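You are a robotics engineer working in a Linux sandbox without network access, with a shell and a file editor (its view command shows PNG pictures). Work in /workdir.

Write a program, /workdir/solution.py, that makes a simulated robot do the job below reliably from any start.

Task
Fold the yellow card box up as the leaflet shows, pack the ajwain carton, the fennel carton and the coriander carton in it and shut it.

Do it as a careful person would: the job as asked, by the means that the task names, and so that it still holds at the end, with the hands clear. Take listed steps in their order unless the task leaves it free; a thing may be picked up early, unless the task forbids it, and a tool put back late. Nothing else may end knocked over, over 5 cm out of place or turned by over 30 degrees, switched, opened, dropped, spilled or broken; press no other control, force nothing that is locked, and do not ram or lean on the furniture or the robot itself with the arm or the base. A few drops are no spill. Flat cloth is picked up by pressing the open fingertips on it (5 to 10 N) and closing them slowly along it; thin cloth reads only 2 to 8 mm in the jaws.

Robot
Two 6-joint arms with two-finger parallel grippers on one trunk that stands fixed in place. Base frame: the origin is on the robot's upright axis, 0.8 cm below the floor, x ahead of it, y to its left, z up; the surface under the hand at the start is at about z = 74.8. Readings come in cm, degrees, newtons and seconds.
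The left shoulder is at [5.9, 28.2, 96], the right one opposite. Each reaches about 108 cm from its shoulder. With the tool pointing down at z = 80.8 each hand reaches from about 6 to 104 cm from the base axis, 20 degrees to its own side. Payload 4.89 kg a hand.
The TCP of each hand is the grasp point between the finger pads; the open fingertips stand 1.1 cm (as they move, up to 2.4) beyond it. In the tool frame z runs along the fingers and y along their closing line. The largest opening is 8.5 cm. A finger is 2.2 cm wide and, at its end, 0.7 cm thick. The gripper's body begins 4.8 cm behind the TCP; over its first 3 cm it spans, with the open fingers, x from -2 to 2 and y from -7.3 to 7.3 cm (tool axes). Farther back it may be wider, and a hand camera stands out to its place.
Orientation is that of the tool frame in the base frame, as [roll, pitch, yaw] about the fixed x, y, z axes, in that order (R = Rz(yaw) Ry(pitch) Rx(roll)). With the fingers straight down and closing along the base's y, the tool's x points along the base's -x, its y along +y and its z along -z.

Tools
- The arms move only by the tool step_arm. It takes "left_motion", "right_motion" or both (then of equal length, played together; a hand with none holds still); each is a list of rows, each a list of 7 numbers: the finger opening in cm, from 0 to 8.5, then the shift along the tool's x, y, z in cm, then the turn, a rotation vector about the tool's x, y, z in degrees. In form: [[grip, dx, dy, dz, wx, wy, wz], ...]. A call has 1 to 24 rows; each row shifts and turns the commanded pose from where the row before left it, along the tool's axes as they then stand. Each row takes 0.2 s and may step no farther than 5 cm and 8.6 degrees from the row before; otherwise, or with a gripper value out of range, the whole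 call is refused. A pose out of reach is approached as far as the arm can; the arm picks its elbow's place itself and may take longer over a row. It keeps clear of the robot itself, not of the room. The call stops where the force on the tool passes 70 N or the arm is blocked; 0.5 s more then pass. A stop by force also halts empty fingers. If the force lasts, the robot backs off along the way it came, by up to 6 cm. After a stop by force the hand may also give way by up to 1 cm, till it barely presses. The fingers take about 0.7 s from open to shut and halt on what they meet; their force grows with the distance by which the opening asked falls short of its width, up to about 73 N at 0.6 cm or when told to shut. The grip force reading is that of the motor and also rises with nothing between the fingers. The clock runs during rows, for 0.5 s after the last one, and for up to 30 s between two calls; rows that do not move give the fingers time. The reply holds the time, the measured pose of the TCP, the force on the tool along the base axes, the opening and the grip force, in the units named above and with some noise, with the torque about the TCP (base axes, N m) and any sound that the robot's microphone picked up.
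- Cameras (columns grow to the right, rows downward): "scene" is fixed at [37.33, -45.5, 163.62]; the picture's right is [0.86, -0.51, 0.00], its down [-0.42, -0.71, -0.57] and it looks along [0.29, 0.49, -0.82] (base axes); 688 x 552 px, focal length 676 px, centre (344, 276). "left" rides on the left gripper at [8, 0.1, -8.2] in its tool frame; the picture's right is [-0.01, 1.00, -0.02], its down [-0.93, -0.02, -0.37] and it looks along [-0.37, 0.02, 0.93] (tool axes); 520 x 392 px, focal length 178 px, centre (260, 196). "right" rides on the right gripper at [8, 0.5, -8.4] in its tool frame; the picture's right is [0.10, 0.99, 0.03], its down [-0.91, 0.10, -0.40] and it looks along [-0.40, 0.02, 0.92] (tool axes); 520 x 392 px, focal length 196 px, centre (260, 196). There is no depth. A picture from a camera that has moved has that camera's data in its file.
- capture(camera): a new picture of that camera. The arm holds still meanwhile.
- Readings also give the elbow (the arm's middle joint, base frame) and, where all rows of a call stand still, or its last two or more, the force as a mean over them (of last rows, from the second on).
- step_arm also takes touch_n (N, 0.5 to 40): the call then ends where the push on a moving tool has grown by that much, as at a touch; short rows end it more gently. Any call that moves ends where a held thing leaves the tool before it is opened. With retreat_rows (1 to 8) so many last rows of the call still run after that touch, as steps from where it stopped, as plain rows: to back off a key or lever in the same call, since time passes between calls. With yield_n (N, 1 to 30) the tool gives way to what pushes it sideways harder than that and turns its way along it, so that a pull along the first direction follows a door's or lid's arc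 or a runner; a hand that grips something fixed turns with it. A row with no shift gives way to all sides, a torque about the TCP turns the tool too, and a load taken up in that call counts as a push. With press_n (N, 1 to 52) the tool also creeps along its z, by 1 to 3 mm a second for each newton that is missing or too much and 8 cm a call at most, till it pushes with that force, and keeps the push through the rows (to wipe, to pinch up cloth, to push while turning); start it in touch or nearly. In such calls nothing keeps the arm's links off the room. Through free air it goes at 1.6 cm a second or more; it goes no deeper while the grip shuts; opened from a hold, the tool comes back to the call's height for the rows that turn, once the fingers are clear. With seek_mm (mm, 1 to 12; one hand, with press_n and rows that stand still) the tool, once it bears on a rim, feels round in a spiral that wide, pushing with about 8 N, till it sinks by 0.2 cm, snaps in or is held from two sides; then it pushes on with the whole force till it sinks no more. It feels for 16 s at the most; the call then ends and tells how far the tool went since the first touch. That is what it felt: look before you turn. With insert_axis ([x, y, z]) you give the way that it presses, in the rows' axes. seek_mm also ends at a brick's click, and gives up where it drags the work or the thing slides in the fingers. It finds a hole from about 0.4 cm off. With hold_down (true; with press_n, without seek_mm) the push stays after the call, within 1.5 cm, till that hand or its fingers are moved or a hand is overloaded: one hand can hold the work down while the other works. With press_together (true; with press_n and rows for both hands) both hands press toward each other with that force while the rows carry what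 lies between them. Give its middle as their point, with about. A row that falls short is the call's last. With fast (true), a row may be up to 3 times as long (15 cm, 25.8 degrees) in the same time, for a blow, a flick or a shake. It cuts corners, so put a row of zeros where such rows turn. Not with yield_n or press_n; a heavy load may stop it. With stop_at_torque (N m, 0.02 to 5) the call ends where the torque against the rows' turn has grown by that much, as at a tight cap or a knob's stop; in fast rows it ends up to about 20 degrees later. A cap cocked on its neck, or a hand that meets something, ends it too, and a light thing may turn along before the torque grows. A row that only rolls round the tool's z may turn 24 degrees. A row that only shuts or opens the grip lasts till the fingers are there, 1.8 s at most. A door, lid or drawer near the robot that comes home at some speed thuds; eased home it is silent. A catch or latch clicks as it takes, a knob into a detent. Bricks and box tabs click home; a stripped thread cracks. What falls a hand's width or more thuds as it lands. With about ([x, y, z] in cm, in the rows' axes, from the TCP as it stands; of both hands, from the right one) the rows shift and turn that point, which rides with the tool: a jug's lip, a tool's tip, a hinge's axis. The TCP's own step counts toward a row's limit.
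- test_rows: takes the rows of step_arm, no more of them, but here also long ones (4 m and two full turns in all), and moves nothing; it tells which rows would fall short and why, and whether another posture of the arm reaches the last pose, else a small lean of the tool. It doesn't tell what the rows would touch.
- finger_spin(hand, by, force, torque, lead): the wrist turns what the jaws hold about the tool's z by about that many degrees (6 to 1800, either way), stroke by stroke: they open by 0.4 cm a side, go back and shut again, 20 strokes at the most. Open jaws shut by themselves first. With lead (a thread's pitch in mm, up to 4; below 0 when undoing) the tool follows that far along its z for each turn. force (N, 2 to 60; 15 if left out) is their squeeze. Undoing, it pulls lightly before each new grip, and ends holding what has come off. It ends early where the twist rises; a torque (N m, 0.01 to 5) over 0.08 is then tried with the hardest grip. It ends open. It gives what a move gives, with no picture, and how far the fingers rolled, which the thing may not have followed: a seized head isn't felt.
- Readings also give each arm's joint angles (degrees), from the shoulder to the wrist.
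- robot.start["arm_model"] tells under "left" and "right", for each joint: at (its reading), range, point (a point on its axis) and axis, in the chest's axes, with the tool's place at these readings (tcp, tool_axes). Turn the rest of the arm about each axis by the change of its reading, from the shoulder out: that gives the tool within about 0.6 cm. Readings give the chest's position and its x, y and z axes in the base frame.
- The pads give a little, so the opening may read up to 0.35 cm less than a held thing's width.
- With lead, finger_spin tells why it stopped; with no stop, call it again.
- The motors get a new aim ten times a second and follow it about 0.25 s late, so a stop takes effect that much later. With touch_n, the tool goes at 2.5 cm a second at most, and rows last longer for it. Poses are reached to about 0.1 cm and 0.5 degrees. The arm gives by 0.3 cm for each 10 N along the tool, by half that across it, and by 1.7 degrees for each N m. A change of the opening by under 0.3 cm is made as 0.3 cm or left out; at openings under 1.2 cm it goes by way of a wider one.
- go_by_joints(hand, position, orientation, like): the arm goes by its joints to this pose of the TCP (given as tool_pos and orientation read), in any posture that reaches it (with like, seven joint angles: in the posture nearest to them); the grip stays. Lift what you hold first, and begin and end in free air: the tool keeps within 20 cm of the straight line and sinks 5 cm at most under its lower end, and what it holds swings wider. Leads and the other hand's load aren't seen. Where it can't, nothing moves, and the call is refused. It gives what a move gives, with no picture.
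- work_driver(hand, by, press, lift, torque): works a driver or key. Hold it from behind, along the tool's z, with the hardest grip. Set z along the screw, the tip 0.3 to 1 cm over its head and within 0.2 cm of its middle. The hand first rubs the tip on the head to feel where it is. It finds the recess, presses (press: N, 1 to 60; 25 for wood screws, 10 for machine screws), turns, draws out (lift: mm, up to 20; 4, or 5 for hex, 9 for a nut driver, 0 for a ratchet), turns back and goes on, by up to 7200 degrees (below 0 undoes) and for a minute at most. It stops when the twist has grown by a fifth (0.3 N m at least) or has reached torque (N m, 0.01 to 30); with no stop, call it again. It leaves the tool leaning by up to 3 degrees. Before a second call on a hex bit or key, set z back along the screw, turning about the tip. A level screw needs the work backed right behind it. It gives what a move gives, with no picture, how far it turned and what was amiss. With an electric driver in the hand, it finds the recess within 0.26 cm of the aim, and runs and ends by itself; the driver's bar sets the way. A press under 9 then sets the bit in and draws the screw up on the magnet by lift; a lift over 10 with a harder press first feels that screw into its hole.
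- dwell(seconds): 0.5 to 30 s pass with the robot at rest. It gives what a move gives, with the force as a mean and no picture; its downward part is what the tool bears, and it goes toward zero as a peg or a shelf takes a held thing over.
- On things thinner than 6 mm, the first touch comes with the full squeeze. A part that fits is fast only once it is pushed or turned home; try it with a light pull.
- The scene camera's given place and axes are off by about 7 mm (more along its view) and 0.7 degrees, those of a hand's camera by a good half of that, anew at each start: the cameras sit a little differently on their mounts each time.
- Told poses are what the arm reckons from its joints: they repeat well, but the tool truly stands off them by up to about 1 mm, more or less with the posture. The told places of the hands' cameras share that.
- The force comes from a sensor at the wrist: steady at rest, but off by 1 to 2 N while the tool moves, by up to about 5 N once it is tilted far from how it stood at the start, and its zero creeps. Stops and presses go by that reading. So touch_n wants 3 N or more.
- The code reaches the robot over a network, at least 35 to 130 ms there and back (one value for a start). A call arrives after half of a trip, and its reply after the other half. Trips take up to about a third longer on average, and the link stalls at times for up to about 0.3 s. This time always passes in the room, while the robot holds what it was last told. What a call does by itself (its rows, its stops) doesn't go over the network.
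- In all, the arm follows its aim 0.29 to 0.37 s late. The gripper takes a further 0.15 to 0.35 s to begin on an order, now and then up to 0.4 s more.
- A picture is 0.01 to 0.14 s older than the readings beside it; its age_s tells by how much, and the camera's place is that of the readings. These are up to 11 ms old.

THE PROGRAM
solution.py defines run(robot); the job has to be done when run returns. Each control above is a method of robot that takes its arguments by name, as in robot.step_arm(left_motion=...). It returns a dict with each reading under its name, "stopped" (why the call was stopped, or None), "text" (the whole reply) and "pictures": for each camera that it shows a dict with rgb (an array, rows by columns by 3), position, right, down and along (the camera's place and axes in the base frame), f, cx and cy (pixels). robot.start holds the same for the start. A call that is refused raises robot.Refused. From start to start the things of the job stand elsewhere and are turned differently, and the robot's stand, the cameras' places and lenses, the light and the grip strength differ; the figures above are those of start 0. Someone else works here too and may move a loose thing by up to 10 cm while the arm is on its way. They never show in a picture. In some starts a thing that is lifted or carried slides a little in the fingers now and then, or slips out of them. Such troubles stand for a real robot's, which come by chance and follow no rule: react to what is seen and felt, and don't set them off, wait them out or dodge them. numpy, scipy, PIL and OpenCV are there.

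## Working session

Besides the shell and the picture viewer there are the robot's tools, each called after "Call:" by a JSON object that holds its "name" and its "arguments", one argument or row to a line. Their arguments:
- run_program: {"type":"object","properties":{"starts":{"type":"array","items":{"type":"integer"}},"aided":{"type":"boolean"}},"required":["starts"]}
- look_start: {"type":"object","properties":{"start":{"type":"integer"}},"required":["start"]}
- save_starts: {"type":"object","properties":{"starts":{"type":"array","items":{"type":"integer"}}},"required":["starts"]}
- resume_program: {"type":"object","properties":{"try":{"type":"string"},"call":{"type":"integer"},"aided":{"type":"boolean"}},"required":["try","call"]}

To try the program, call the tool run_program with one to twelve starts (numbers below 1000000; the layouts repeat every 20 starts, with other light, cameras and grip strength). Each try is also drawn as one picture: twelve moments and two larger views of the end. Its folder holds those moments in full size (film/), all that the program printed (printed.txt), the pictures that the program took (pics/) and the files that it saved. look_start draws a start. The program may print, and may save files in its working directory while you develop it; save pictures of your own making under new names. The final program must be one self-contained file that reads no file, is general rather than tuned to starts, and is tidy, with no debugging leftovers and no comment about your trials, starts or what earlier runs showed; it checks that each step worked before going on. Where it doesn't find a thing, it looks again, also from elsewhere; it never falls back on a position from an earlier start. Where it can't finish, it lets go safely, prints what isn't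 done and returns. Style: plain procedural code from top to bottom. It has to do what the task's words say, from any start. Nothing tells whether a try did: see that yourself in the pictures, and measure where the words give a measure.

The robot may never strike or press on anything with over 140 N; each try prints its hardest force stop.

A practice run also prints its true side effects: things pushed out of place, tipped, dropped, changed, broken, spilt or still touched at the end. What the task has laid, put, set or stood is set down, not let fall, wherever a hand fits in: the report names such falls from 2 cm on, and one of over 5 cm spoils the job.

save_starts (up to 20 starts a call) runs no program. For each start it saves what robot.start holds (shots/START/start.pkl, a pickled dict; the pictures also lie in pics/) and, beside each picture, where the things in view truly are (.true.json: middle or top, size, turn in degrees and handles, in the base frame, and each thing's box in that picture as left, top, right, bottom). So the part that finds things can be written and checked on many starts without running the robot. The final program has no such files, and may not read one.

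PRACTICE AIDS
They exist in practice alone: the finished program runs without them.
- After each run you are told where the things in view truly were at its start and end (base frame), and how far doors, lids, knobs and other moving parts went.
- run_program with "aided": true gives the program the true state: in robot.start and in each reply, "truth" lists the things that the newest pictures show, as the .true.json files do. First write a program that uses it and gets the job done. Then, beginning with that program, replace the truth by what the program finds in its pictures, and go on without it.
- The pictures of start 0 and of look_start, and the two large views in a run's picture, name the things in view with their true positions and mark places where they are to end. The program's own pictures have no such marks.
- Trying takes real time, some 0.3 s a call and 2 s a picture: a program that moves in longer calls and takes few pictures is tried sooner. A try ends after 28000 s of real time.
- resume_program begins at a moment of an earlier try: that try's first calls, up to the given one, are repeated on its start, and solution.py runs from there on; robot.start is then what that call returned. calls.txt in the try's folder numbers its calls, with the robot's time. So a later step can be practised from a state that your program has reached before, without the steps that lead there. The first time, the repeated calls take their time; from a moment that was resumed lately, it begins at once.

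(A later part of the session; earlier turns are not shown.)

View /workdir/runs/063_start104/film.png

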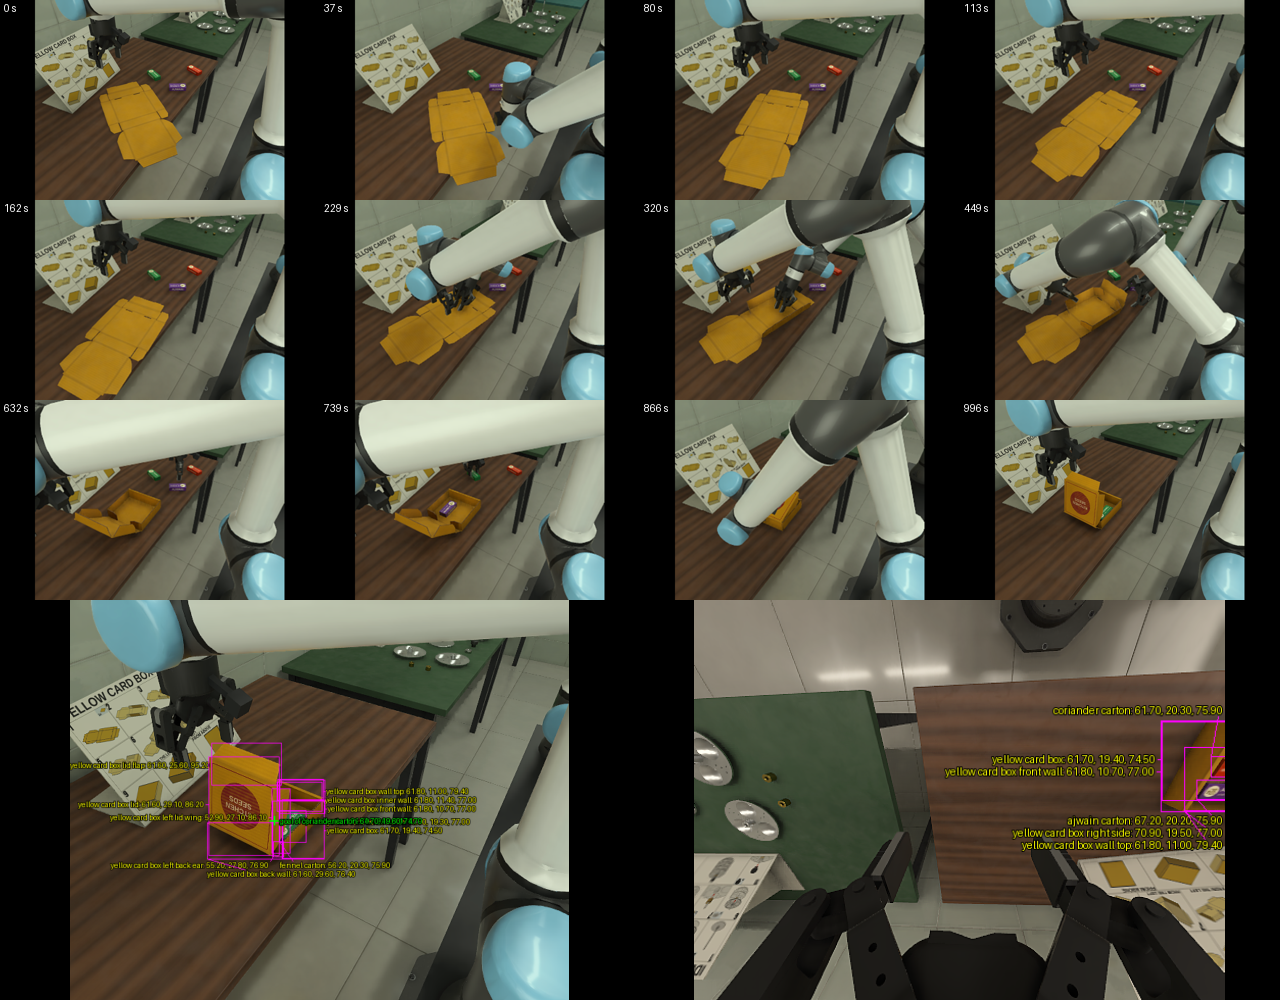

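```bash
cd /workdir; cat dev/s.py
```

```text
def blank_needs():
    poses = [("left", tip_pose((14.6, 0, 0), (-90, 3.2, 0), 7.5, 1)), ("left", tip_pose((14.6, 0, 8), (-90, 3.2, 0), 7.5, 1)),
             ("left", tip_pose((14.8, 5.5, 0.7), (-90, 12, 0), 4, 1)), ("left", tip_pose((15.3, 5.5, 3.8), (-90, 12, 0), 4, 1)),
             ("right", tip_pose((10.3, -12.3, 8), (90, 8, 0), 4.5)), ("right", tip_pose((6.9, -5.2, 2.3), (-52, 8, 0), 1)),
             ("left", side_pose(71, 7, 4))]
    return poses, [-14.7, -20.5j, -9 + 28j, 13 + 28j, 14 - 13j]


def over(x, y, z, spin):
    return tip_pose((x, y, z), (spin, 0, 0), 8.5)


def resting_angles(crease):
    """The angles at which a crease, and those that bend along with it, may have come to rest."""
    if crease == "front wall":
        return [dict(zip(CREASES, (wall, top, inner))) for wall in (1, 12, 24, 35, 47) for top, inner in ((2, 1), (16, 1), (56, 1), (56, 40))]
    if crease == "lid":
        return [{"back wall": 35 + lid / 3, "lid": lid} for lid in range(1, 60, 8)] + [{"back wall": 88, "lid": lid} for lid in range(20, 96, 12)]
    return [{crease: angle} for angle in range(1, 136, 10)]


def look(paths, crease=None, expected={}):
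    """Takes the hands along their paths and sees where the box is and whether the given crease stands as expected, or how else."""
    go(paths)
    shots = pictures(*paths)
    before, guess = S["box"], {**S["box"], **expected}
    others = resting_angles(crease) if crease else [{}]
    bent = [name for name in CREASES if guess[name] not in (0, 90)]
    moving = {name: 5 if name in expected else 3 for name in bent if name in (*expected, "back wall", "lid")}
    moving.update(dict.fromkeys(others[0], 5))
    loose = {**dict.fromkeys(bent, 2), **moving}
    if crease:
        spreads = {"x": 1, "y": 1, "yaw": 3, **loose}
        likely = best_fit(shots, [guess], spreads)
        other = best_fit(shots, [{**before, **angles} for angles in others], spreads)
        log("  scan", crease, *[f"{[round(s[k]) for k in others[0]]}:{evidence(shots, s):.0f}" for s in (likely, other)])  # DEV
        differs = abs(sum(other[name] - likely[name] for name in others[0])) > 12
        if differs and evidence(shots, other) > evidence(shots, likely) + 8:
            guess, likely = before, other
        guess = {**guess, **{key: likely[key] for key in ("x", "y", "yaw", *moving)}}
    set_box(guess)
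    if not locate_box(shots, loose):
        set_box(before)
        raise RuntimeError("the box does not look as it should")
    S["box"].update({name: guess[name] for name in CREASES if name not in moving})
    scan(shots, moving)  # DEV


def take_hold(hand, x, y, lean, newtons):
    """Presses the box's floor onto the table with the fingertips, unless the hand does so already."""
    side = HANDS[hand]
    if np.linalg.norm(tip_now(hand) - (x, y, 0.8)) < 1.5 and force(hand)[2] > 10:
        return
    for low in HANDS:
        if tip_now(low)[2] < 2:
            lift(low, 3 if low == hand else 9)
    at = lambda z: tip_pose((x, y, z), (-90 * side, 0, lean * side), 3)
    go({hand: [at(min(9, tip_now(hand)[2])), at(2.5), at(1.2)]})
    hold_down(hand, newtons)


def study_blank():
    """Looks at the blank closely from three sides, which tells both its place and how the cameras sit."""
    shots = []
    for spin in (70, 0, -90):
        go({"left": [over(0, 22, 16, spin)], "right": [over(0, -12, 14, -spin)]})
        shots += pictures(*HANDS)
    before = S["box"]
    if not locate_box(shots[-2:]) or abs(place(S["box"]) - place(before)) > 1 or not locate_box(shots, MOUNT):
        raise RuntimeError("the blank is not where it was")


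def lay_out():
    place_blank()
    study_blank()


def outer_finger(hinge, out, spin, lean, grip):
    """Which finger is the outer one at a panel, and the poses that put its tip so far out from the crease and so high."""
    finger = np.sign(aim(spin)[:, 1] @ out)
    return finger, lambda r, z, more=0: tip_pose(hinge + out * r + UP * z, (spin, *((lean + more) * out[:2])), grip, finger)


def lift_edge(hand, hinge, out, length, spin, scoop, bites):
    """Raises a flat panel with a pad pressed against its edge. On the way the pad leans back by scoop; bites tells
    how far in it presses at each angle."""
    finger, at = outer_finger(hinge, out, spin, 3.2, 7.5)
    go({hand: [at(length + 0.7, z) for z in (8, 2, 0.5)]})
    go({hand: [at(length + 0.7, -0.8)]}, 0.2, touch_n=3)
    z = tip_now(hand, finger)[2] - hinge[2]
    rep("table", hand, finger)  # DEV
    go({hand: [at(length, z - 0.05), at(length - bites[0], z - 0.08)]}, 0.3)
    rep("edge", hand, finger)  # DEV
    length = (tip_now(hand, finger) - hinge) @ out
    go({hand: [at((length - bite) * cosd(a), z + (length - bite) * sind(a), min(1.5 * a, scoop)) for a, bite in bites.items()]})
    rep("lifted", hand, finger)  # DEV


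def raise_side(name, sign):
    out = vec(sign, 0, 0)
    take_hold("right", -1.3 * sign, -1.5, 32, 48)
    look({"left": [over(sign * 6, 11, 14, -90)]})
    lift_edge("left", vec(sign * 9.15, 0, 0.15), out, 4.8, -90, 10, dict.fromkeys((0, 4, 10, 18, 27, 36, 45, 54, 62), 0.75))
    away = [shifted("left", out * 0.8 + UP), shifted("left", out * 2.3 + UP), shifted("left", out * 2 + UP * 5)]
    look({"left": away + [over(sign * 6, 11, 13, -90), over(sign * -5, 10, 12, -90)]}, name, {name: 25})


def bend_side(name, sign):
    """Gets a finger under a raised side and bends it well past upright, so that it springs back to about there."""
    height = 4.8
    take_hold("right", -1.3 * sign, -1.5, 32, 48)
    finger, at = outer_finger(vec(sign * 9.3, 5.5, 0.15), vec(sign, 0, 0), -90, 12, 4)
    under = [at(height + r, z) for r, z in ((0, 8), (1.2, 4.6), (1.2, 2.8), (0.9, 1.8), (0.7, 0.5), (0.2, 0.5))]
    by_edge = [at(height * cosd(a) - 0.3, height * sind(a) - 1.4) for a in range(28, 85, 10)]
    by_face = [at(3.7 * cosd(a) + 0.15 * sind(a), 3.7 * sind(a) - 0.15 * cosd(a)) for a in (88, 98, 108, 118, 128, 136, 143)]
    go({"left": under + by_edge + by_face})
    wait(3)
    rep("over", "left", finger)  # DEV
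    back = [at(3.9 * cosd(a), 3.9 * sind(a) + 0.15) for a in (122, 102, 82)]
    look({"left": back + [at(1.8, height), at(1.8, 8), over(sign * 4, 9, 14, -90)]}, name, {name: 77})


def fold_sides():
    for name, sign in (("near side", -1), ("far side", 1)):
        insist(name, 11, raise_side, sign)
        insist(name, 68, bend_side, sign)


def insist(name, least, fold, *how):
    """Folds a crease, again if need be, till it is seen to stand at least that far."""
    for _ in range(4):
        if S["box"][name] < least:
            S["crease"] = name
            fold(name, *how)
    if S["box"][name] < least:
        raise RuntimeError(f"the {name} does not stay folded")


def hold_for(worker):
    """Has the other hand hold the box down, from the far end, while this one works at its own end."""
    holder, end = ("right", 1) if worker == "left" else ("left", -1)
    if tip_now(holder)[2] > 2:
        if tip_now(worker)[2] < 2:
            lift(worker)
        look({worker: [over(3, 13 * end, 12, -90 * end)], holder: [tip_pose((0, -8 * end, 12), (90 * end, 0, -32 * end), 5)]})
        take_hold(holder, 0, -2 * end, 32, 44)
        look({worker: [over(3, 13 * end, 12, -90 * end)]})


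def fold_ear(name, sign, end):
    """Takes an ear between the fingers and twists it about its crease."""
    hand, lean = "left" if end > 0 else "right", sign * 8

    def at(a, height, grip):
        p = vec(sign * 9.15, end * 8.32, 0.15) + rot(vec(0, lean, 0)) @ vec(-sign * 4 * sind(a), end * 4 * cosd(a), height)
        return tip_pose(p, (sign * end * (a - 90), lean, 0), grip)

    hold_for(hand)
    start = S["box"][name]
    go({hand: [at(start, 8, 4.5), at(start, 5, 4.5), at(start, 2.2, 4.5), at(start, 2.2, 0.6)]})
    go({hand: [at(a, 2.2, 0.6) for a in np.linspace(start, 140, 19)[1:]]})
    rep("twisted", hand)  # DEV
    back = [at(a, 2.2, 0.6) for a in np.linspace(132, 80, 8)] + [at(80, 2.2, 3), at(80, 8, 3)]
    look({hand: back + [over(sign * 3 + 3, end * 13, 13, 0)]}, name, {name: 70})


def fold_ears():
    for end, word in ((1, "back"), (-1, "front")):
        insist(f"far {word} ear", 55, fold_ear, 1, end)
        insist(f"near {word} ear", 55, fold_ear, -1, end)


def slope(angle):
    """The direction at that angle above the box's y axis."""
    return vec(0, cosd(angle), sind(angle))


def fold_front_wall(name):
    """Raises the front wall with the two panels beyond it, and starts their creases by tipping them over the ears."""
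    hinge, out, length = vec(0, -8.65, 0.15), vec(0, -1, 0), 10.1
    hold_for("right")
    if S["box"][name] < 9:
        bites = {a: np.interp(a, [0, 10, 25], [0.6, 0.7, 0.85]) for a in (0, 3, 7, 12, 17, 22, 28, 34, 40, 46, 52)}
        lift_edge("right", hinge, out, length, 0, 26, bites)
        _, at = outer_finger(hinge, out, 0, 16, 7.5)
        go({"right": [at(8, 9), at(11, 7)]})
        rep("off")  # DEV
    _, at = outer_finger(vec(0, 0, 0), out, 0, 12, 5.5)
    under = [at(20, 9), at(20, 3), at(19.6, 0.95), at(19, 0.95)]
    up = [at(8.35 + length * cosd(a), length * sind(a) - 1.05) for a in range(15, 95, 8)]
    tipped = lambda a: at(8.4 - 4.1 * sind(a) + 0.15 * cosd(a), 4.95 + 4.1 * cosd(a) + 0.15 * sind(a))
    go({"right": under + up + [tipped(a) for a in (20, 40, 60, 65)]})
    rep("tipped")  # DEV
    back = [tipped(a) for a in (45, 25, 0)] + [at(11, 8.7), at(14, 7.5), at(16.5, 7), at(17, 11)]
    go({"right": back})
    lift("left")
    look({"right": [over(0, -12, 17, 0)], "left": [over(0, 15, 16, -90)]}, name, {name: 47, "wall top": 16, "near side": 74, "far side": 74})


def corner_pose(first, second, down, corner=1):
    """The pose that puts one corner of each fingertip at the two points, the fingers running about along down."""
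    grip = float(np.linalg.norm(second - first))
    y = (second - first) / grip
    x = np.cross(y, down) / np.linalg.norm(np.cross(y, down))
    axes = S["axes"] @ np.column_stack([x, y, np.cross(x, y)])
    return world((first + second) / 2) - axes @ vec(1.1 * corner, 0, tip_length(grip)), axes, min(grip, 8.5)


def on_inner_wall(wall, top, inner, along=3.0):
    """A point on the outer face of the inner wall, with the three creases of the front at these angles."""
    turn = 180 - wall - top - inner
    return vec(-3.8, -8.65, 0.15) + 4.8 * slope(180 - wall) + 0.7 * slope(180 - wall - top) + along * slope(turn) + 0.15 * slope(turn + 90)


def side_pose(angle, height, grip):
    """The pose that holds the far side at that angle, so far from its crease."""
    tilt = rot(vec(0, 90 - angle, 0))
    return tip_pose(vec(9.15, 2.5, 0.15) + tilt @ UP * height, aim_of(tilt @ aim(-90, 0, 32)), grip)


def roll_inner_wall():
    """Raises the front wall, sets both sides upright, rolls the inner wall over the ears and pinches it against the front wall."""

    def both(p, x, lean, z=4.0):
        return corner_pose(vec(x, p[1] + 1.9, z), p + (min(x + 10.8, 0), 0, 0), slope(lean - 90))

    def swung(a):
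        dip, lean = np.interp(a, [45, 90], [-15, -25]), np.interp(a, [-12, 90], [-5, -3])
        arm = np.interp(a, [-12, 20, 45, 90], [5.8, 7.7, 7.7, 5.6]) * vec(-cosd(a) * cosd(dip), -sind(a) * cosd(dip), sind(dip))
        return corner_pose(level + arm, level, rot(UP * a) @ slope(lean - 90))

    def pinched(inner, along, dip):
        p = on_inner_wall(90, 96, inner, along)
        return corner_pose(p - (p[1] + 8.85) * slope(dip) / cosd(dip), p, -UP)

    def rolled(angles, x):
        p = on_inner_wall(*angles)
        return both(p, x, np.interp(sum(angles), [65, 110, 182], [35, 20, -5]), min(4.0, p[2] - 1.5))

    first, level = on_inner_wall(*(S["box"][crease] for crease in CREASES[:3])), on_inner_wall(87, 87, 8)
    rest = S["box"]["far side"]
    go({"right": [both(first + (0, -2.5, 4), -11.7, 35, 8), both(first + (0, -1, 0), -11.7, 35)],
        "left": [side_pose(rest, 7, 4), side_pose(rest, 2, 4), side_pose(rest, 2, 0)]})
    check_grip("left", "side")
    rep("side held", "left")  # DEV
    go({"right": [rolled(angles, -11.7) for angles in ((50, 20, 0), (65, 22, 2), (76, 24, 4))]})
    rep("76", "right", 1)  # DEV
    go({"left": [side_pose(angle, 2, 0) for angle in np.linspace(rest, 90, 5)[1:]]})
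    hold_down("left", 10)
    rep("righted", "left")  # DEV
    go({"right": [rolled((80, 25, 5), -10.8), rolled((81, 25, 5), -10), rolled((82, 26, 5), -9.25)]})
    rep("82", "right", 1)  # DEV
    go({"right": [rolled(angles, -9.25) for angles in ((88, 30, 9), (89, 37, 13), (88, 50, 13), (87, 62, 13), (87, 74, 10), (87, 87, 8))]})
    rep("87", "right", 1)  # DEV
    go({"right": [swung(a) for a in np.linspace(-12, 90, 15)]})
    rep("swung", "right", 1)  # DEV
    for stage in ((8, 3, 25), (16, 3, 25), (28, 3.1, 22), (38, 3.3, 17), (46, 3.5, 11), (52, 3.8, 5), (57, 4, 0)):
        go({"right": [pinched(*stage)]})
    rep("pinched", "right", 1)  # DEV
    pinch_walls(tip_now("right")[2] + 0.3)


def pinch_walls(height):
    """Pinches the inner wall against the front wall. The hand rocks so that its inner finger keeps rubbing upward,
    which helps the tabs over the floor, and then the other way, which works them down into their slots."""

    def rocked(phase, gap, grip):
        return tip_pose((-2.7, -8.85 + gap / 2, height), (9 * cosd(phase), 10 * sind(phase) - 6, 0), grip)

    phase, grip = -90, S["pose"]["right"][2]
    go({"right": [rocked(-70, grip, grip)]})
    while phase % 180 == 0 or opening("right") > 1.1:
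        if phase > 3000:
            raise RuntimeError("the inner wall sticks on the floor")
        phase, grip = phase + 90, max(opening("right") - 0.6, 0.5)
        go({"right": [rocked(a, max(grip + 0.3, 1), grip) for a in (phase - 45, phase)]})
    rep(f"shut {phase}", "right", 1)  # DEV
    check_grip("right", "front wall", 1)
    for _ in range(5):
        if S["events"].count("click") < 2:
            go({"right": [rocked(phase - a, 1, grip) for a in (45, 90, 135, 180)]})
            phase -= 180
            rep(f"back {phase}", "right", 1)  # DEV
    go({"right": [rocked(phase, gap, gap) for gap in (1.3, 2)] + [rocked(phase, 2, 4), tip_pose((-2.7, -8, 9), (0, 0, 0), 4)]})
    rep("released")  # DEV


def pitched(p, pitch):
    """A point of the box, once that is tipped up about its front edge."""
    return vec(0, -8.8, 0) + rot(vec(pitch, 0, 0)) @ (vec(*p) - vec(0, -8.8, 0))


def wall_pose(grip, height=1.8, pitch=0):
    return tip_pose(pitched((0, -8.3, height), pitch), (0, 0, -pitch), grip)


def press_tabs():
    """Presses on the wall's top, harder each time, till the inner wall's two tabs have clicked into the floor."""
    for x, depth in ((0, 3.9), (-4, 3.5), (2, 3.2), (-1, 2.9)):
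        if x:
            go({"right": [tip_pose((-2.7, -8.85 + grip / 2, z), (0, 0, 0), grip + 1) for z, grip in ((9, 2), (1.8, 2), (1.8, 1))]})
            pinch_walls(1.8)
        go({"right": [tip_pose((x, -8, z), (0, 0, 0), 0) for z in (9, 6, 5, depth)]})
        rep("pressed")  # DEV
        go({"right": [tip_pose((x, -8, 9), (0, 0, 0), 0)]})
        if S["events"].count("click") > 1:
            return


def fold_front():
    """Folds the front wall over the ears and locks it."""
    insist("front wall", 25, fold_front_wall)
    if S["box"]["inner wall"] < 75:
        S["events"] = ""
        roll_inner_wall()
        S["box"].update(dict.fromkeys(CREASES[:3] + ["near side", "far side", "near front ear", "far front ear"], 90))
    press_tabs()
    if "click" not in S["events"]:
        raise RuntimeError("the tabs of the inner wall do not click home")
    S["crease"] = None
    resync("left")
    go({"left": [shifted("left", (0, 0, 0), 4), shifted("left", (0, 2, 8), 4)]})


def on_lid(wall, lid, along, gap=0.0):
    """A point on the lid's middle line, or that far off its outer face, with the back wall and the lid at these angles."""
    return vec(0, 8.65, 0.15) + 4.8 * slope(wall) + along * slope(wall + lid) + gap * slope(wall + lid - 90)


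def lid_pose(wall, pitch, grip, along=16.3):
    lid = S["box"]["lid"]
    return world(pitched(on_lid(wall, lid, along), pitch)), S["axes"] @ aim(0, 0, 90 - wall - lid - pitch), grip


def ears_pose(y, z, pitch, lean=0):
    return tip_pose(pitched((0, y, z), pitch), (90, 0, -pitch - lean), 8.5)


def twist_pose(name, wall, lid, angle, grip, off=0):
    """The pose that holds a wing or the flap at that angle to the lid, or stands off from there."""
    along = slope(wall + lid)
    if name == "flap":
        out = slope(wall + lid + angle)
        p, back, camera_side = on_lid(wall, lid, 16.33) + 2.7 * out, vec(sind(10), 0, 0) + out * cosd(10), vec(-1, 0, 0)
    else:
        sign = 1 if name == "far wing" else -1
        out = vec(sign, 0, 0) * cosd(angle) + slope(wall + lid + 90) * sind(angle)
        p, back, camera_side = on_lid(wall, lid, 14) + (sign * 8.7, 0, 0) + 3.7 * out, along * cosd(28) + out * sind(28), -sign * out
    y = np.cross(camera_side, back) / np.linalg.norm(np.cross(camera_side, back))
    return world(p + (off + 1.2) * back), S["axes"] @ np.column_stack([np.cross(back, y), y, -back]), grip


def tray_needs():
    twists = (("far wing", 0, 3.5), ("far wing", 25, 7), ("far wing", 153, 0),
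              ("near wing", 0, 3.5), ("near wing", 153, 0), ("flap", 54, 8), ("flap", 108, 0))
    poses = [("left", twist_pose(name, 38, 0, angle, 6, off)) for name, angle, off in twists]
    poses += [("left", lid_pose(0, 22, 7, 24)), ("right", ears_pose(12, 8, 22)), ("right", over(3.5, 1, 13, 90))]
    return poses, [-11 - 9j, -11 + 12j, 13 + 28j]


def check_grip(hand, what, thickness=CARD):
    if not thickness * 0.7 - 0.1 < opening(hand) < thickness + 0.4:
        raise RuntimeError(f"the {what} is not between the fingers")


def move_tray():
    """Takes the tray by its front wall and slides it to where the lid can be reached from all sides."""
    look({"right": [over(3, -10, 15, 0)], "left": [over(3, 24, 23, -20)]})
    centre, turn = best_place(tray_needs(), -1)
    log("  tray room", np.round(room_here(tray_needs()), 1), np.round(room(tray_needs(), centre, turn), 1), centre, round(np.angle(turn, deg=True)))  # DEV
    go({"right": [wall_pose(4, 8), wall_pose(4), wall_pose(0.5)]})
    rep("wall")  # DEV
    check_grip("right", "front wall", 1)
    set_box({**S["box"], "x": centre.real, "y": centre.imag, "yaw": np.angle(turn, deg=True)})
    go({"right": [wall_pose(0.5, 1.9), wall_pose(0.5)], "left": [lid_view()]}, 1.5)
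    look({"left": [lid_view()]})


def fold_back_wall(name):
    """Tips the tray so that the left hand can take the lid, sweeps the back ears in, and raises the back wall by the lid."""
    move_tray()
    start = S["box"][name]
    go({"left": [tip_pose((0, 32, 22), (-20, 0, 40), 7), lid_pose(start, 22, 7, 24)]})
    go({"right": [wall_pose(0.5, pitch=pitch) for pitch in (5, 11, 17, 22)]})
    rep("pitched")  # DEV
    go({"left": [lid_pose(start, 22, 7), lid_pose(start, 22, 0)]})
    rep("lid", "left")  # DEV
    check_grip("left", "lid")
    go({"right": [wall_pose(4, pitch=22), wall_pose(4, 8, 22), ears_pose(12, 8, 22), ears_pose(12, 1 + 4.5 * sind(start), 22)]})
    go({"right": [ears_pose(7.6, 1, 22, 8)]})
    rep("swept")  # DEV
    go({"right": [ears_pose(7.6, 0.7, pitch, 8) for pitch in (17, 11, 5, 0)],
        "left": [lid_pose(start + 22 - pitch, pitch, 0) for pitch in (17, 11, 5, 0)]})
    hold_down("right", 15)
    go({"left": [lid_pose(wall, 0, 0) for wall in np.linspace(start + 28, 62, 6)]})
    wait(2)
    rep("62", "left")  # DEV
    go({"left": [lid_pose(wall, 0, 0) for wall in (54, 46, 38, 30)]})
    lift("right", 7)
    take_hold("right", 0, 0, 25, 30)
    rep("hold")  # DEV
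    go({"left": [lid_pose(wall, 0, 0) for wall in (38, 46, 54, 62, 70, 78, 85, 91)]})
    wait(5)
    rep("91", "left")  # DEV
    back = [lid_pose(wall, 0, 0) for wall in (83, 75, 67, 59, 52)] + [lid_pose(52, 0, 7), lid_pose(52, 0, 7, 24)]
    look({"left": back + [lid_view()]}, name, {name: 38, "lid": 1, "near back ear": 85, "far back ear": 85})


def lid_view():
    return tip_pose((0, 22, 23), (-90, 0, 10), 8.5)


def fold_back():
    insist("back wall", 25, fold_back_wall)


def twist_panel(name, most, settled):
    """Takes a wing or the flap between the fingers, twists it as far as the hand can and lets the crease settle there."""
    at = lambda *how: twist_pose(name, S["box"]["back wall"], S["box"]["lid"], *how)
    take_hold("right", 0, 0, 25, 30)
    start, clear = S["box"][name], 6 if name == "flap" else 3.5
    go({"left": [at(start + 25, 6, clear + 3.5), at(start, 6, clear), at(start, 6), at(start, 0)]})
    rep("gripped", "left")  # DEV
    check_grip("left", name)
    S["box"].update({"back wall": 41, "lid": 0.5})
    if name == "flap":
        lift("right")
        go({"right": [tip_pose((0, -16, 14), (90, 0, -35), 5)]})
    go({"left": [at(a, 0) for a in np.linspace(start, most, 21)[1:]]})
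    wait(0.5 if name == "flap" else 7)
    rep("twisted", "left")  # DEV
    back = [at(a, 0) for a in np.linspace(most - 6, settled, 9)] + [at(settled, 3.5), at(settled, 3.5, 8)]
    look({"left": back + [lid_view()]}, name, {"back wall": 37, "flap": -17, name: settled})


def fold_lid():
    fold_back()
    if room_here(tray_needs()) < 0:
        lift("right")
        move_tray()
        go({"right": [wall_pose(4), wall_pose(4, 9)]})
    insist("near wing", 80, twist_panel, 153, 89)
    insist("far wing", 80, twist_panel, 153, 89)
    insist("flap", 35, twist_panel, 108, 54)
    S["crease"] = None


def part_cartons(width):
    """Opens the fingers between two cartons in the box, while the other hand steadies the box by a wing."""
    between = lambda z, grip: tip_pose((0, 0.9, z), (90, 0, 0), grip)
    wing = lambda z, grip: tip_pose(on_lid(S["box"]["back wall"], S["box"]["lid"], 10, -2.4) + (-8.7, 0, z), (-90, 0, 10), grip)
    go({"left": [wing(8, 4), wing(0, 4), wing(0, 0)], "right": [between(12, 0), between(3.5, 0)]})
    rep("wing", "left")  # DEV
    if not go({"right": [between(1.3, 0)]}, 0.5, touch_n=4):
        go({"right": [between(1.3, grip) for grip in (width / 2, width - 0.6, width + 0.55)]})
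    go({"right": [shifted("right", (0, 0, 0), 3), between(10, 3)], "left": [wing(0, 3), wing(8, 3), lid_view()]})


def packed(name):
    spots = (carton_outline(S["cartons"][name]) - place(S["box"])) / turned(S["box"]["yaw"])
    return abs(spots.real).max() < 9.3 and abs(spots.imag).max() < 8.3


def pack():
    """Sets the first two cartons side by side, parts them and sets the third between them."""
    for name, sign in zip(CARTONS, (1, -1, 0)):
        if packed(name):
            continue
        width = S["cartons"][name]["width"]
        if not sign:
            part_cartons(S["felt"].get(width > 3, width))
        move_carton(name, complex(*world((sign * (width / 2 + 1.25), 0.9, 0))[:2]), S["box"]["yaw"] + 90, True)
        look({"left": [lid_view()], "right": [over(0, -2, 13, 90)]})
        if not packed(name):
            raise RuntimeError(f"the {name} carton is not in the box")


def shut_pose(wall, lid, along, gap=0.0):
    """Both fingertips on the lid's outer face, or that far off it."""
    lean = np.interp(wall + lid, [30, 60, 90, 130, 180], [66, 65, 50, 30, 20])
    p = on_lid(wall, lid, along, gap + 0.15)
    return corner_pose(p + (1.1, 0, 0), p + (7.7, 0, 0), slope(-90 - lean), -1)


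def braced_pose(lid):
    """One fingertip on the lid, the other against the back wall."""
    p = on_lid(90, lid, 6, 0.15) + (1.1, 0, 0)
    return corner_pose(p, vec(1.1, 8.8, p[2] - np.sqrt(6.6 ** 2 - (8.8 - p[1]) ** 2)), -UP, -1)


def swing_lid():
    """Holds the box by its near side and swings the lid over till its wings are inside."""

    def swung(angle, along):
        bent = max(np.interp(angle, [63, 74, 85, 98, 180], [0, 2, 5, 8, 90]), lid * 1.15)
        return shut_pose(angle - bent, bent, along)

    wall, lid = S["box"]["back wall"], S["box"]["lid"]
    side = lambda grip, off=0: tip_pose(vec(-9.15, -3.8, 3.8) + off * slope(125), (90, 0, -50), grip)
    go({"right": [side(3, 7), side(3), side(0)],
        "left": [tip_pose((0, 32, 27), (-45, 0, 20), 4), tip_pose((0, 34, 18), (-90, 0, 55), 4),
                 shut_pose(wall, lid, 21, 2.5), shut_pose(wall, lid, np.interp(wall + lid, [24, 34, 45, 70], [19, 14, 14, 8]), 2)]})
    grab("right"); rep("hold", "right")  # DEV
    check_grip("right", "side")
    go({"left": [swung(a, np.interp(a, [45, 74], [14, 8])) for a in np.linspace(wall + lid + 5, 120, 10)]})
    grab("scene"); rep("swing", "left", -1); rep("A")  # DEV
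    if go({"left": [swung(a, 8 - (a - 120) / 12) for a in range(126, 145, 6)]}, touch_n=14):
        raise RuntimeError("a wing does not go in")
    rep("58", "left", -1); rep("B")  # DEV
    p = on_lid(90, 54, 6, 0.15) + (1.1, 0, 0)
    around = [corner_pose(p, p + 7.2 * (vec(cosd(a), 0, 0) + sind(a) * slope(-35)), slope(-117), -1) for a in range(15, 91, 15)]
    go({"left": around + [corner_pose(p, p + 7.2 * slope(-41), -UP, -1), braced_pose(54)]})
    rep("braced", "left", 1)  # DEV
    go({"right": [side(2), side(2, 3), tip_pose((-9.15, -14, 7.5), (90, 0, -50), 2)]})
    rep("free", "left", -1)  # DEV


def tuck_flap():
    """Pushes the flap back over the front wall while the lid comes down, and presses the lid home."""

    def on_flap(lid, flap, down=2.6):
        return tip_pose(on_lid(90, lid, 16.33) + down * slope(90 + lid + flap) - (0, 0.05, 0.54), (0, 0, -50), 0)

    clear = S["box"]["flap"] - 35
    go({"right": [tip_pose((0, -17, 11), (0, 0, -50), 0), on_flap(67, clear, 5)], "left": [braced_pose(lid) for lid in (58, 62, 67)]})
    grab("right"); rep("67", "left", -1)  # DEV
    go({"right": [on_flap(67, flap) for flap in np.linspace(clear, 106, 9)]})
    rep("pushed", "left", -1)  # DEV
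    for lid, down in ((72, 2.6), (76, 2.2), (80, 1.5)):
        go({"right": [on_flap(lid, 106, down)], "left": [braced_pose(lid)]})
        rep(lid, "left", -1)  # DEV
    go({"right": [shifted("right", (0, -7, 4))]})
    go({"left": [braced_pose(lid) for lid in (83, 86, 88)]}, touch_n=20)
    rep("90", "left", -1)  # DEV


def shut_lid():
    """Swings the lid down, tucks the flap in behind the front wall and sees whether it stays there."""
    S["crease"] = "lid"
    look({"right": [over(0, -10, 15, 0)], "left": [lid_view()]})
    if S["box"]["lid"] < 72:
        swing_lid()
        tuck_flap()
        wait(6)
        go({"left": [shifted("left", by) for by in ((0, 0.2, 0.5), (0, 1, 2), (0, 3, 8))] + [lid_view()]})
    else:
        go({"right": [over(0, -5, 11, 90)]})
        go({"right": [over(0, -5, 4.8, 90)]}, touch_n=20)
        lift("right")
    wait(5)
    look({"left": [lid_view()], "right": [over(0, -14, 14, 90)]}, "lid", {"back wall": 88, "lid": 92, "flap": 87})
    if S["box"]["back wall"] + S["box"]["lid"] < 175:
        S["box"]["flap"] = 50
        raise RuntimeError("the lid does not stay shut")


def let_go():
    """Sets down a carton that is still held, opens the hands and draws them back, the higher one first."""
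    for hand in sorted(HANDS, key=lambda h: -tip_now(h)[2]):
        try:
            resync(hand)
            if S["carrier"] == hand:
                S["carrier"] = None
                move({hand: [shifted(hand, UP * (0.9 - tip_now(hand)[2]))]}, 0.5, touch_n=4)
            if tip_now(hand)[2] < 22:
                p, axes, grip = shifted(hand, (0, 0, 0), min(opening(hand) + 1.5, 8.5))
                back = p - axes[:, 2] * (8 + 12 * np.hypot(*axes[:2, 2]))
                move({hand: [(p, axes, grip), (back, axes, grip), (back + 6 * UP, axes, grip)]})
            move({hand: [lookout(hand)]})
        except (RuntimeError, S["robot"].Refused) as trouble:
            print(f"The {hand} hand can't draw back: {trouble}.")


def review(angle):
    """Finds the box anew, with the cameras turned by that angle, and sees how the crease in work has come to stand."""
    if S["crease"] != "lid":
        seek_box()
    if S["crease"]:
        look({"right": [over(0, -12, 17, angle)], "left": [tip_pose((0, 22, 23), (angle - 90, 0, 10), 8.5)]}, S["crease"])
        if S["box"]["front wall"] < 9 and room_here(blank_needs()) < 0:
            place_blank()


def attempt(words, job):
    """Does a part of the job; after a mishap it lets go, looks again and takes it up from there. Returns whether it got done."""
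    for tries in range(4):
        try:
            if tries:
                review(35 * (tries - 1))
            job()
            return True
        except (RuntimeError, ValueError, S["robot"].Refused) as trouble:
            failed(trouble)  # DEV
            print(f"While trying to {words}: {trouble}.")
            let_go()
    return False


def run(robot):
    begin(robot)
    jobs = {"find the things": survey, "bring the blank within reach": lay_out, "fold the sides": fold_sides,
            "fold the ears": fold_ears, "fold the front wall": fold_front, "fold the back wall": fold_back,
            "fold the wings and the flap": fold_lid, "pack the cartons": pack, "shut the lid": shut_lid}
    for k, words in enumerate(jobs):
        if skip(k + 1, words): continue  # DEV
        if not attempt(words, jobs[words]):
            print("Not done:", ", ".join(list(jobs)[k:]) + ".")
            log("FAIL")  # DEV
            return
    if finish(): return  # DEV
    let_go()
    print("The box is folded, packed and shut.")
```

```bash
cd /workdir; cat dev/m.py; cat mk fin lg sm lk ed.py; cat dev/dbg.py
```

```text
"""Folds the yellow card box in the leaflet's order, packs the three spice cartons in it and shuts it."""
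import re

import cv2
import numpy as np
from scipy.spatial.transform import Rotation

HANDS = {"left": 1, "right": -1}
DOWN = np.diag([-1.0, 1.0, -1.0])
UP = np.array([0.0, 0.0, 1.0])
# What is known so far: the newest readings, the commanded poses, the box, the cartons and the table.
S = {}


def vec(*v):
    return np.array(v, float)


def sind(a):
    return np.sin(np.radians(a))


def cosd(a):
    return np.cos(np.radians(a))


def turned(degrees):
    """Places and directions on the table are complex numbers, x + iy."""
    return np.exp(1j * np.radians(degrees))


def rot(degrees):
    return Rotation.from_rotvec(np.radians(degrees)).as_matrix()


def turn_between(a, b):
    return np.degrees(Rotation.from_matrix(a.T @ b).as_rotvec())


def aim(spin, lean_x=0.0, lean_y=0.0):
    """Tool axes: fingers down, spun about the upright, the wrist leaning toward +x and +y."""
    return rot(vec(-lean_y, lean_x, 0)) @ rot(UP * spin) @ DOWN


def aim_of(axes):
    swing = np.cross(UP, -axes[:, 2])
    size = np.linalg.norm(swing)
    swing = swing / max(size, 1e-9) * np.degrees(np.arctan2(size, -axes[2, 2]))
    twist = rot(swing).T @ axes @ DOWN
    return vec(np.degrees(np.arctan2(twist[1, 0], twist[0, 0])), swing[1], -swing[0])


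def tip_length(grip):
    return np.interp(grip, [0, 1, 2, 3, 4, 5, 6, 7, 8.5], [2.37, 2.4, 2.38, 2.32, 2.22, 2.06, 1.86, 1.6, 1.07])


def measured(hand):
    r = S["reply"]
    return vec(*r[hand + "_tool_pos"]), Rotation.from_euler("xyz", r[hand + "_orientation"], degrees=True).as_matrix()


def force(hand):
    return vec(*S["reply"][hand + "_ft_force"])


def begin(robot):
    S.update(robot=robot, reply=robot.start, events="", mount=dict.fromkeys(MOUNT, 0.0),
             cartons={}, felt={}, blocked=[], carrier=None, crease=None)
    S["pose"] = {h: (*measured(h), opening(h)) for h in HANDS}
    if "arm_model" not in robot.start: return  # DEV
    S["shoulder"] = {h: vec(*robot.start["chest position"]) + robot.start["arm_model"][h]["point"][0] for h in HANDS}


def steps(hand, waypoints, stride):
    """Splits the way into rows, enough of them for the fingers to be there too at each waypoint."""
    start, out = S["pose"][hand], []
    for end in waypoints:
        a, b = aim_of(start[1]), aim_of(end[1])
        n = int(np.ceil(max(np.linalg.norm(end[0] - start[0]) / stride, np.linalg.norm(b - a) / 8.4) - 1e-6))
        fingers = abs(end[2] - start[2])
        n = max(n, int(3 + fingers / 2.5) if n and fingers > 1.6 else 1)
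        while True:
            axes = [aim(*(a + (b - a) * k / n)) for k in range(n + 1)]
            if max(np.linalg.norm(turn_between(p, q)) for p, q in zip(axes, axes[1:])) < 8.55:
                break
            n += 1
        out += [(start[0] + (end[0] - start[0]) * k / n, axes[k], end[2]) for k in range(1, n + 1)]
        start = end
    return out


def opening(hand):
    return float(np.clip(S["reply"][hand + "_opening"], 0, 8.5))


def hand_spheres(pose):
    """Balls (centre and radius) that cover a hand: first its two fingers, then knuckles, body, camera and wrist."""
    p, axes, grip = pose
    tip = tip_length(grip)
    finger = [(grip / 2 + 0.4, tip - 0.8, 1.35), (grip / 2 + 0.6, tip - 2.7, 1.5), (grip / 2 + 1.8, tip - 4.8, 1.9),
              (grip / 4 + 3.8, tip / 2 - 6, 1.6), (5.8, -7.5, 1.5), (grip / 4 + 1, -5, 2)]
    balls = vec(*[(0, side * y, z, r) for y, z, r in finger for side in (1, -1)], (0, 0, -9.5, 4.2), (0, 0, -14, 4.2),
                (0, 0, -19, 4.2), (0, 0, -24, 6), (8.3, 0, -9.3, 2.8), (-5, 0, -9, 1.8))
    return np.c_[p + balls[:, :3] @ axes.T, balls[:, 3]]


def clearance(pose):
    """How far the gripper's knuckles, camera and wrist stay above the table."""
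    balls = hand_spheres(pose)[8:]
    return (balls[:, 2] - balls[:, 3]).min() - S["origin"][2]


def move(paths, stride=4.8, **options):
    """Takes the hands through their waypoints (TCP, axes, opening); returns why it stopped, if it did."""
    for _ in range(60):
        tracks = {h: steps(h, w, stride) for h, w in paths.items() if w}
        if not tracks:
            return None
        for track in tracks.values():
            if min(map(clearance, track)) < 0.5:
                raise RuntimeError("a hand would come too near the table")
        n = min(24, max(map(len, tracks.values())))
        rows = {}
        for h, track in tracks.items():
            track += [track[-1]] * (n - len(track))
            rows[h + "_motion"] = [[float(v) for v in (b[2], *(a[1].T @ (b[0] - a[0])), *turn_between(a[1], b[1]))]
                                   for a, b in zip([S["pose"][h]] + track, track[:n])]
        S["reply"] = S["robot"].step_arm(**rows, **options)
        S["events"] += S["reply"]["text"]
        sounds()  # DEV
        short = re.search(r"out of reach.*?row (\d+).*", S["reply"]["text"])
        stop = S["reply"]["stopped"]
        if short:
            n = int(short.group(1))
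            log("SHORT", short.group(0))  # DEV
        for h, track in tracks.items():
            S["pose"][h] = track[n - 1]
            lag = np.linalg.norm(measured(h)[0] - S["pose"][h][0]) - 0.05 * np.linalg.norm(force(h))
            if lag > 0.3 and not stop and "press_n" not in options: log("LAG", h, round(lag, 2), S["reply"]["time"])  # DEV
            if lag > 0.8 or f"{h} hand out of reach" in S["reply"]["text"]:
                resync(h)
        if stop:
            row = re.search(r"row (\d+)", stop)
            n = int(row.group(1)) - 1 if row else n - 1
            for h, track in tracks.items():
                S["pose"][h] = (*measured(h), track[n][2])
            if "changed by as much" not in stop: log("STOP", stop[:70])  # DEV
            if "held thing left" not in stop:
                return stop
        if short:
            return short.group(0)
        paths = {h: track[n:] for h, track in tracks.items()}
    return "kept stopping"


def go(paths, stride=4.8, **options):
    """A move that has to run to its end, or to a touch if one is asked for; returns whether it touched."""
    stop = move(paths, stride, **options)
    if stop and not ("touch_n" in options and "changed by as much" in stop):
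        raise RuntimeError("a move was cut short: " + stop)
    return bool(stop)


def wait(seconds):
    S["reply"] = S["robot"].dwell(seconds=seconds)


def resync(hand):
    S["pose"][hand] = (*measured(hand), S["pose"][hand][2])


def world(p):
    return S["origin"] + S["axes"] @ vec(*p)


def local(p):
    return S["axes"].T @ (p - S["origin"])


def tip_pose(p, way, grip, finger=0):
    """The pose that puts the fingertips' middle (or the inner edge of finger +1 or -1) at p of the box frame."""
    axes = S["axes"] @ aim(*way)
    return world(p) - axes @ vec(0, finger * grip / 2, tip_length(grip)), axes, grip


def tip_now(hand, finger=0):
    p, axes = measured(hand)
    grip = max(0.0, S["reply"][hand + "_opening"])
    return local(p + axes @ vec(0, finger * grip / 2, tip_length(grip)))


def shifted(hand, by, grip=None):
    p, axes, g = S["pose"][hand]
    return p + S["axes"] @ vec(*by), axes, g if grip is None else grip


def hold_down(hand, newtons, path=None):
    """Presses straight down, along the path if there is one, and keeps pressing."""
    down = S["pose"][hand][1].T @ -UP
    go({hand: path or [S["pose"][hand]] * 2}, press_n=newtons, hold_down=True, insert_axis=[float(v) for v in down])
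    resync(hand)


def lift(hand, by=9.0):
    resync(hand)
    go({hand: [shifted(hand, UP * by)]})
    resync(hand)
#!/usr/bin/env python3
# mk [LAST stage] [run folder, stage to resume at]
import sys,base64,re,py_compile
a=sys.argv[1:]; s=''.join(open(f'/workdir/dev/{f}.py').read() for f in 'm v p s dbg'.split())
s+=f"LAST={a[0] if a else 99}\n"
if len(a)>1:
    s+=f"RESUME={base64.b64encode(open(f'/workdir/runs/{a[1]}/state{a[2]}.pkl','rb').read())!r}\n"
    L=open(f'/workdir/runs/{a[1]}/log.txt').read(); t=float((re.search(rf'== {a[2]} .* t=(.*)',L) or re.search(r'== done t=(.*)',L)).group(1))
    print([l.strip() for l in open(f'/workdir/runs/{a[1]}/calls.txt') if abs(float(l.split()[1])-t)<.06])
else: s+="RESUME=None\n"
open('/workdir/solution.py','w').write(s); py_compile.compile('/workdir/solution.py',doraise=True)
#!/usr/bin/env python3
# builds the final solution.py
import py_compile,re
s=''.join(open(f'/workdir/dev/{f}.py').read() for f in 'mvps')
s='\n'.join(l for l in s.split('\n') if not l.rstrip().endswith('# DEV'))
open('/workdir/solution.py','w').write(s); py_compile.compile('/workdir/solution.py',doraise=True)
print(len(s.split('\n')),'lines; longest',max(map(len,s.split('\n'))))
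for n in re.findall(r'^def (\w+)',s,re.M):
    if len(re.findall(rf'\b{n}\b',s))<2 and n!='run': print('unused',n)
for n in 'log rep grab sounds note scan skip failed finish truth'.split():
    if re.search(rf'\b{n}\(',s.replace('np.log','')): print('DEV left',n)
#!/bin/bash
date; d=$(ls -d /workdir/runs/* | tail -1); echo $d; grep -v "STOP.*changed by as much" $d/log.txt | cut -c1-220
#!/bin/bash
# sm RUN : one-line summary per start
for d in $(ls -d /workdir/runs/$(printf %03d $1)_* | sort -V); do echo "${d##*_}: $(grep -E 'FAIL|CHEAT|SHORT|AGAIN|== done|STOP' $d/log.txt | grep -v 'held thing left' | grep -v ^SHORT | sed 's/approached as far as the arm can//' | cut -c1-260 | tr '\n' ';')"; done
#!/usr/bin/env python3
# lk RUN start:look start:look ...
exec(open('/workdir/dev/vt.py').read()); ims=[]
for a in sys.argv[2:]:
    s,n=a.split(':'); d=load(f'{int(sys.argv[1]):03d}_start{s}',n)
    for sh in d['shots']: im=draw(sh,[d['after']],1); cv2.putText(im,a,(5,25),0,.7,(0,0,255),2); ims.append(im)
sheet(ims,min(len(ims),3 if len(ims) in(5,6,9) else 4))
def sub(f,*pairs):
    p=f'/workdir/dev/{f}.py'; s=open(p).read()
    for a,b in zip(pairs[::2],pairs[1::2]):
        assert s.count(a)==1,(s.count(a),a)
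        s=s.replace(a,b)
    open(p,'w').write(s)
def fn(f,name,text):
    import re
    p=f'/workdir/dev/{f}.py'; s=open(p).read(); m=re.search(rf'^def {name}\(.*?(?=^def |\Z)',s,re.S|re.M)
    open(p,'w').write(s[:m.start()]+(text.strip('\n')+('\n\n\n' if m.end()<len(s) else '\n') if text else '')+s[m.end():])


import pickle,traceback,base64,time
np.set_printoptions(suppress=True,linewidth=200,precision=2)
D=dict(n=0,T={},last={},raw=[])
NAMES={'far side':'right side','near side':'left side','flap':'lid flap','far wing':'right lid wing','near wing':'left lid wing'}
def tname(k): return NAMES.get(k,k.replace('far','right').replace('near','left'))
def ab(k): return {'far wing':'fW','near wing':'nW'}.get(k,''.join(w[0] for w in k.split()))
def log(*a):
    with open('log.txt','a') as f: print(*a,file=f)
def truth(r):
    t=r.get('truth') or []
    if isinstance(t,dict): t=t['things']
    D['last']={x['name'].replace('yellow card box','').strip() or 'box':x for x in t}; D['T'].update(D['last'])
def tpose():
    T=D['last']; M={'left side':(-9.15,0),'right side':(9.15,0),'front wall':(0,-8.65),'back wall':(0,8.65)}
    if 'box' not in T: return None
    b=T['box']
    if sum(k in T for k in M)<2: return vec(*b['centre'][:2],b['centre'][2]-.15,b['yaw'])
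    P=np.array([complex(*M[k]) for k in M if k in T]+[0]); Q=np.array([complex(*T[k]['pivot'][:2]) for k in M if k in T]+[complex(*b['centre'][:2])])
    a=np.angle(((Q-Q.mean())*np.conj(P-P.mean())).sum()); c=Q.mean()-P.mean()*np.exp(1j*a)
    return vec(c.real,c.imag,(sum(b['foot_top_z'])+b['centre'][2]-.45)/3,np.degrees(a))
def off():
    p=tpose()
    if p is None: return ''
    e=local(p[:3]); return f"| {e[0]:.1f} {e[1]:.1f} {(p[3]-S['box']['yaw']+180)%360-180:.1f}"+(f" TILT{D['last']['box']['tilt']}" if D['last']['box']['tilt'] else '')
def ang():
    T=D['last']; new={k:T[tname(k)]['now'] for k in CREASES if tname(k) in T}; old=D.setdefault('ang',{})
    s=' '.join(f"{ab(k)}={v:.0f}" for k,v in new.items() if abs(v-old.get(k,0))>2); old.update({k:v for k,v in new.items() if abs(v-old.get(k,0))>2}); return s
def rep(tag,h='right',finger=0):
    log(f"{S['reply']['time']:.0f}",tag,h[0],' '.join(f'{v:.2f}' for v in tip_now(h,finger)),f"g{S['reply'][h+'_opening']:.1f}",'F'+','.join(f'{v:.0f}' for v in S['axes'].T@force(h)),ang(),off())
def grab(c):
    r=S['robot'].capture(camera=c); truth(r); return r['pictures'][c]
def sounds():
    truth(S['reply'])
    s=[l for l in S['reply']['text'].split('\n') if not l.startswith(('left_','right_','chest','time','stop','left joints','right joints'))]
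    if s: log('TEXT',[l[:110] for l in s])
def note(shots,before,after,loose):
    D['n']+=1
    pickle.dump(dict(shots=[{k:(v.astype(np.float16) if k=='rgb' else v) for k,v in s.items() if k not in CHANNELS} for s in shots],before=before,after=dict(after),loose=loose,T=D['T'],pose=tpose(),S={k:v for k,v in S.items() if k not in('robot','reply','events')}),open(f"look{D['n']:03d}.pkl",'wb'))
    a=f"{S['reply']['time']:.0f} look{D['n']} {after['thing']} a{agreement(shots,after):.2f} at {after['x']:.1f},{after['y']:.1f},{after['yaw']:.0f}"
    if after['thing']=='box':
        p=tpose()
        if p is not None: a+=f" err {after['x']-p[0]:.1f} {after['y']-p[1]:.1f} {after['z']-p[2]:.1f} {(after['yaw']-p[3]+180)%360-180:.1f}"
        log(a,*[f"{ab(k)}{after[k]:.0f}/{D['T'].get(tname(k),{}).get('now',-1):.0f}" for k in loose if k in CREASES and loose[k]>4])
    else:
        u=D['T'].get(after['thing']+' carton')
        log(a,f"w{after['width']:.2f}",*([f"err {after['x']-u['centre'][0]:.1f} {after['y']-u['centre'][1]:.1f} {(after['yaw']-u['yaw']+90)%180-90:.0f} w{u['size'][1]} tilt{u['tilt']}"] if u else []))
def scan(shots,expected):
    for k in expected:
        t=D['last'].get(tname(k))
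        if t and abs(t['now']-S['box'][k])>10: log('  WRONG',k,round(S['box'][k]),t['now'])


def save(k): pickle.dump((k,{k:v for k,v in S.items() if k not in('robot','reply','events')}),open(f'state{k}.pkl','wb'))
def skip(k,name):
    if RESUME:
        first,st=pickle.loads(base64.b64decode(RESUME)); st.pop('pose')
        if k<first: return True
        if k==first: S.update(st)
    if k>LAST: return True
    log(f"== {k} {name} t={S['reply']['time']}"); save(k)
def failed(e):
    log('AGAIN',repr(e)[:200],[f'{f.name}:{f.lineno}' for f in traceback.extract_tb(e.__traceback__)][1:]); rep('end','left'); rep('end'); [grab(c) for c in ('left','right','scene')]
def finish():
    log(f"== done t={S['reply']['time']}"); save(LAST+1); grab('scene'); log(*[(k[:3],np.round(local(vec(*u['centre'])),1),u['tilt']) for k,u in D['T'].items() if 'carton' in k]); D['ang']={}; log(ang()); return LAST<9
```

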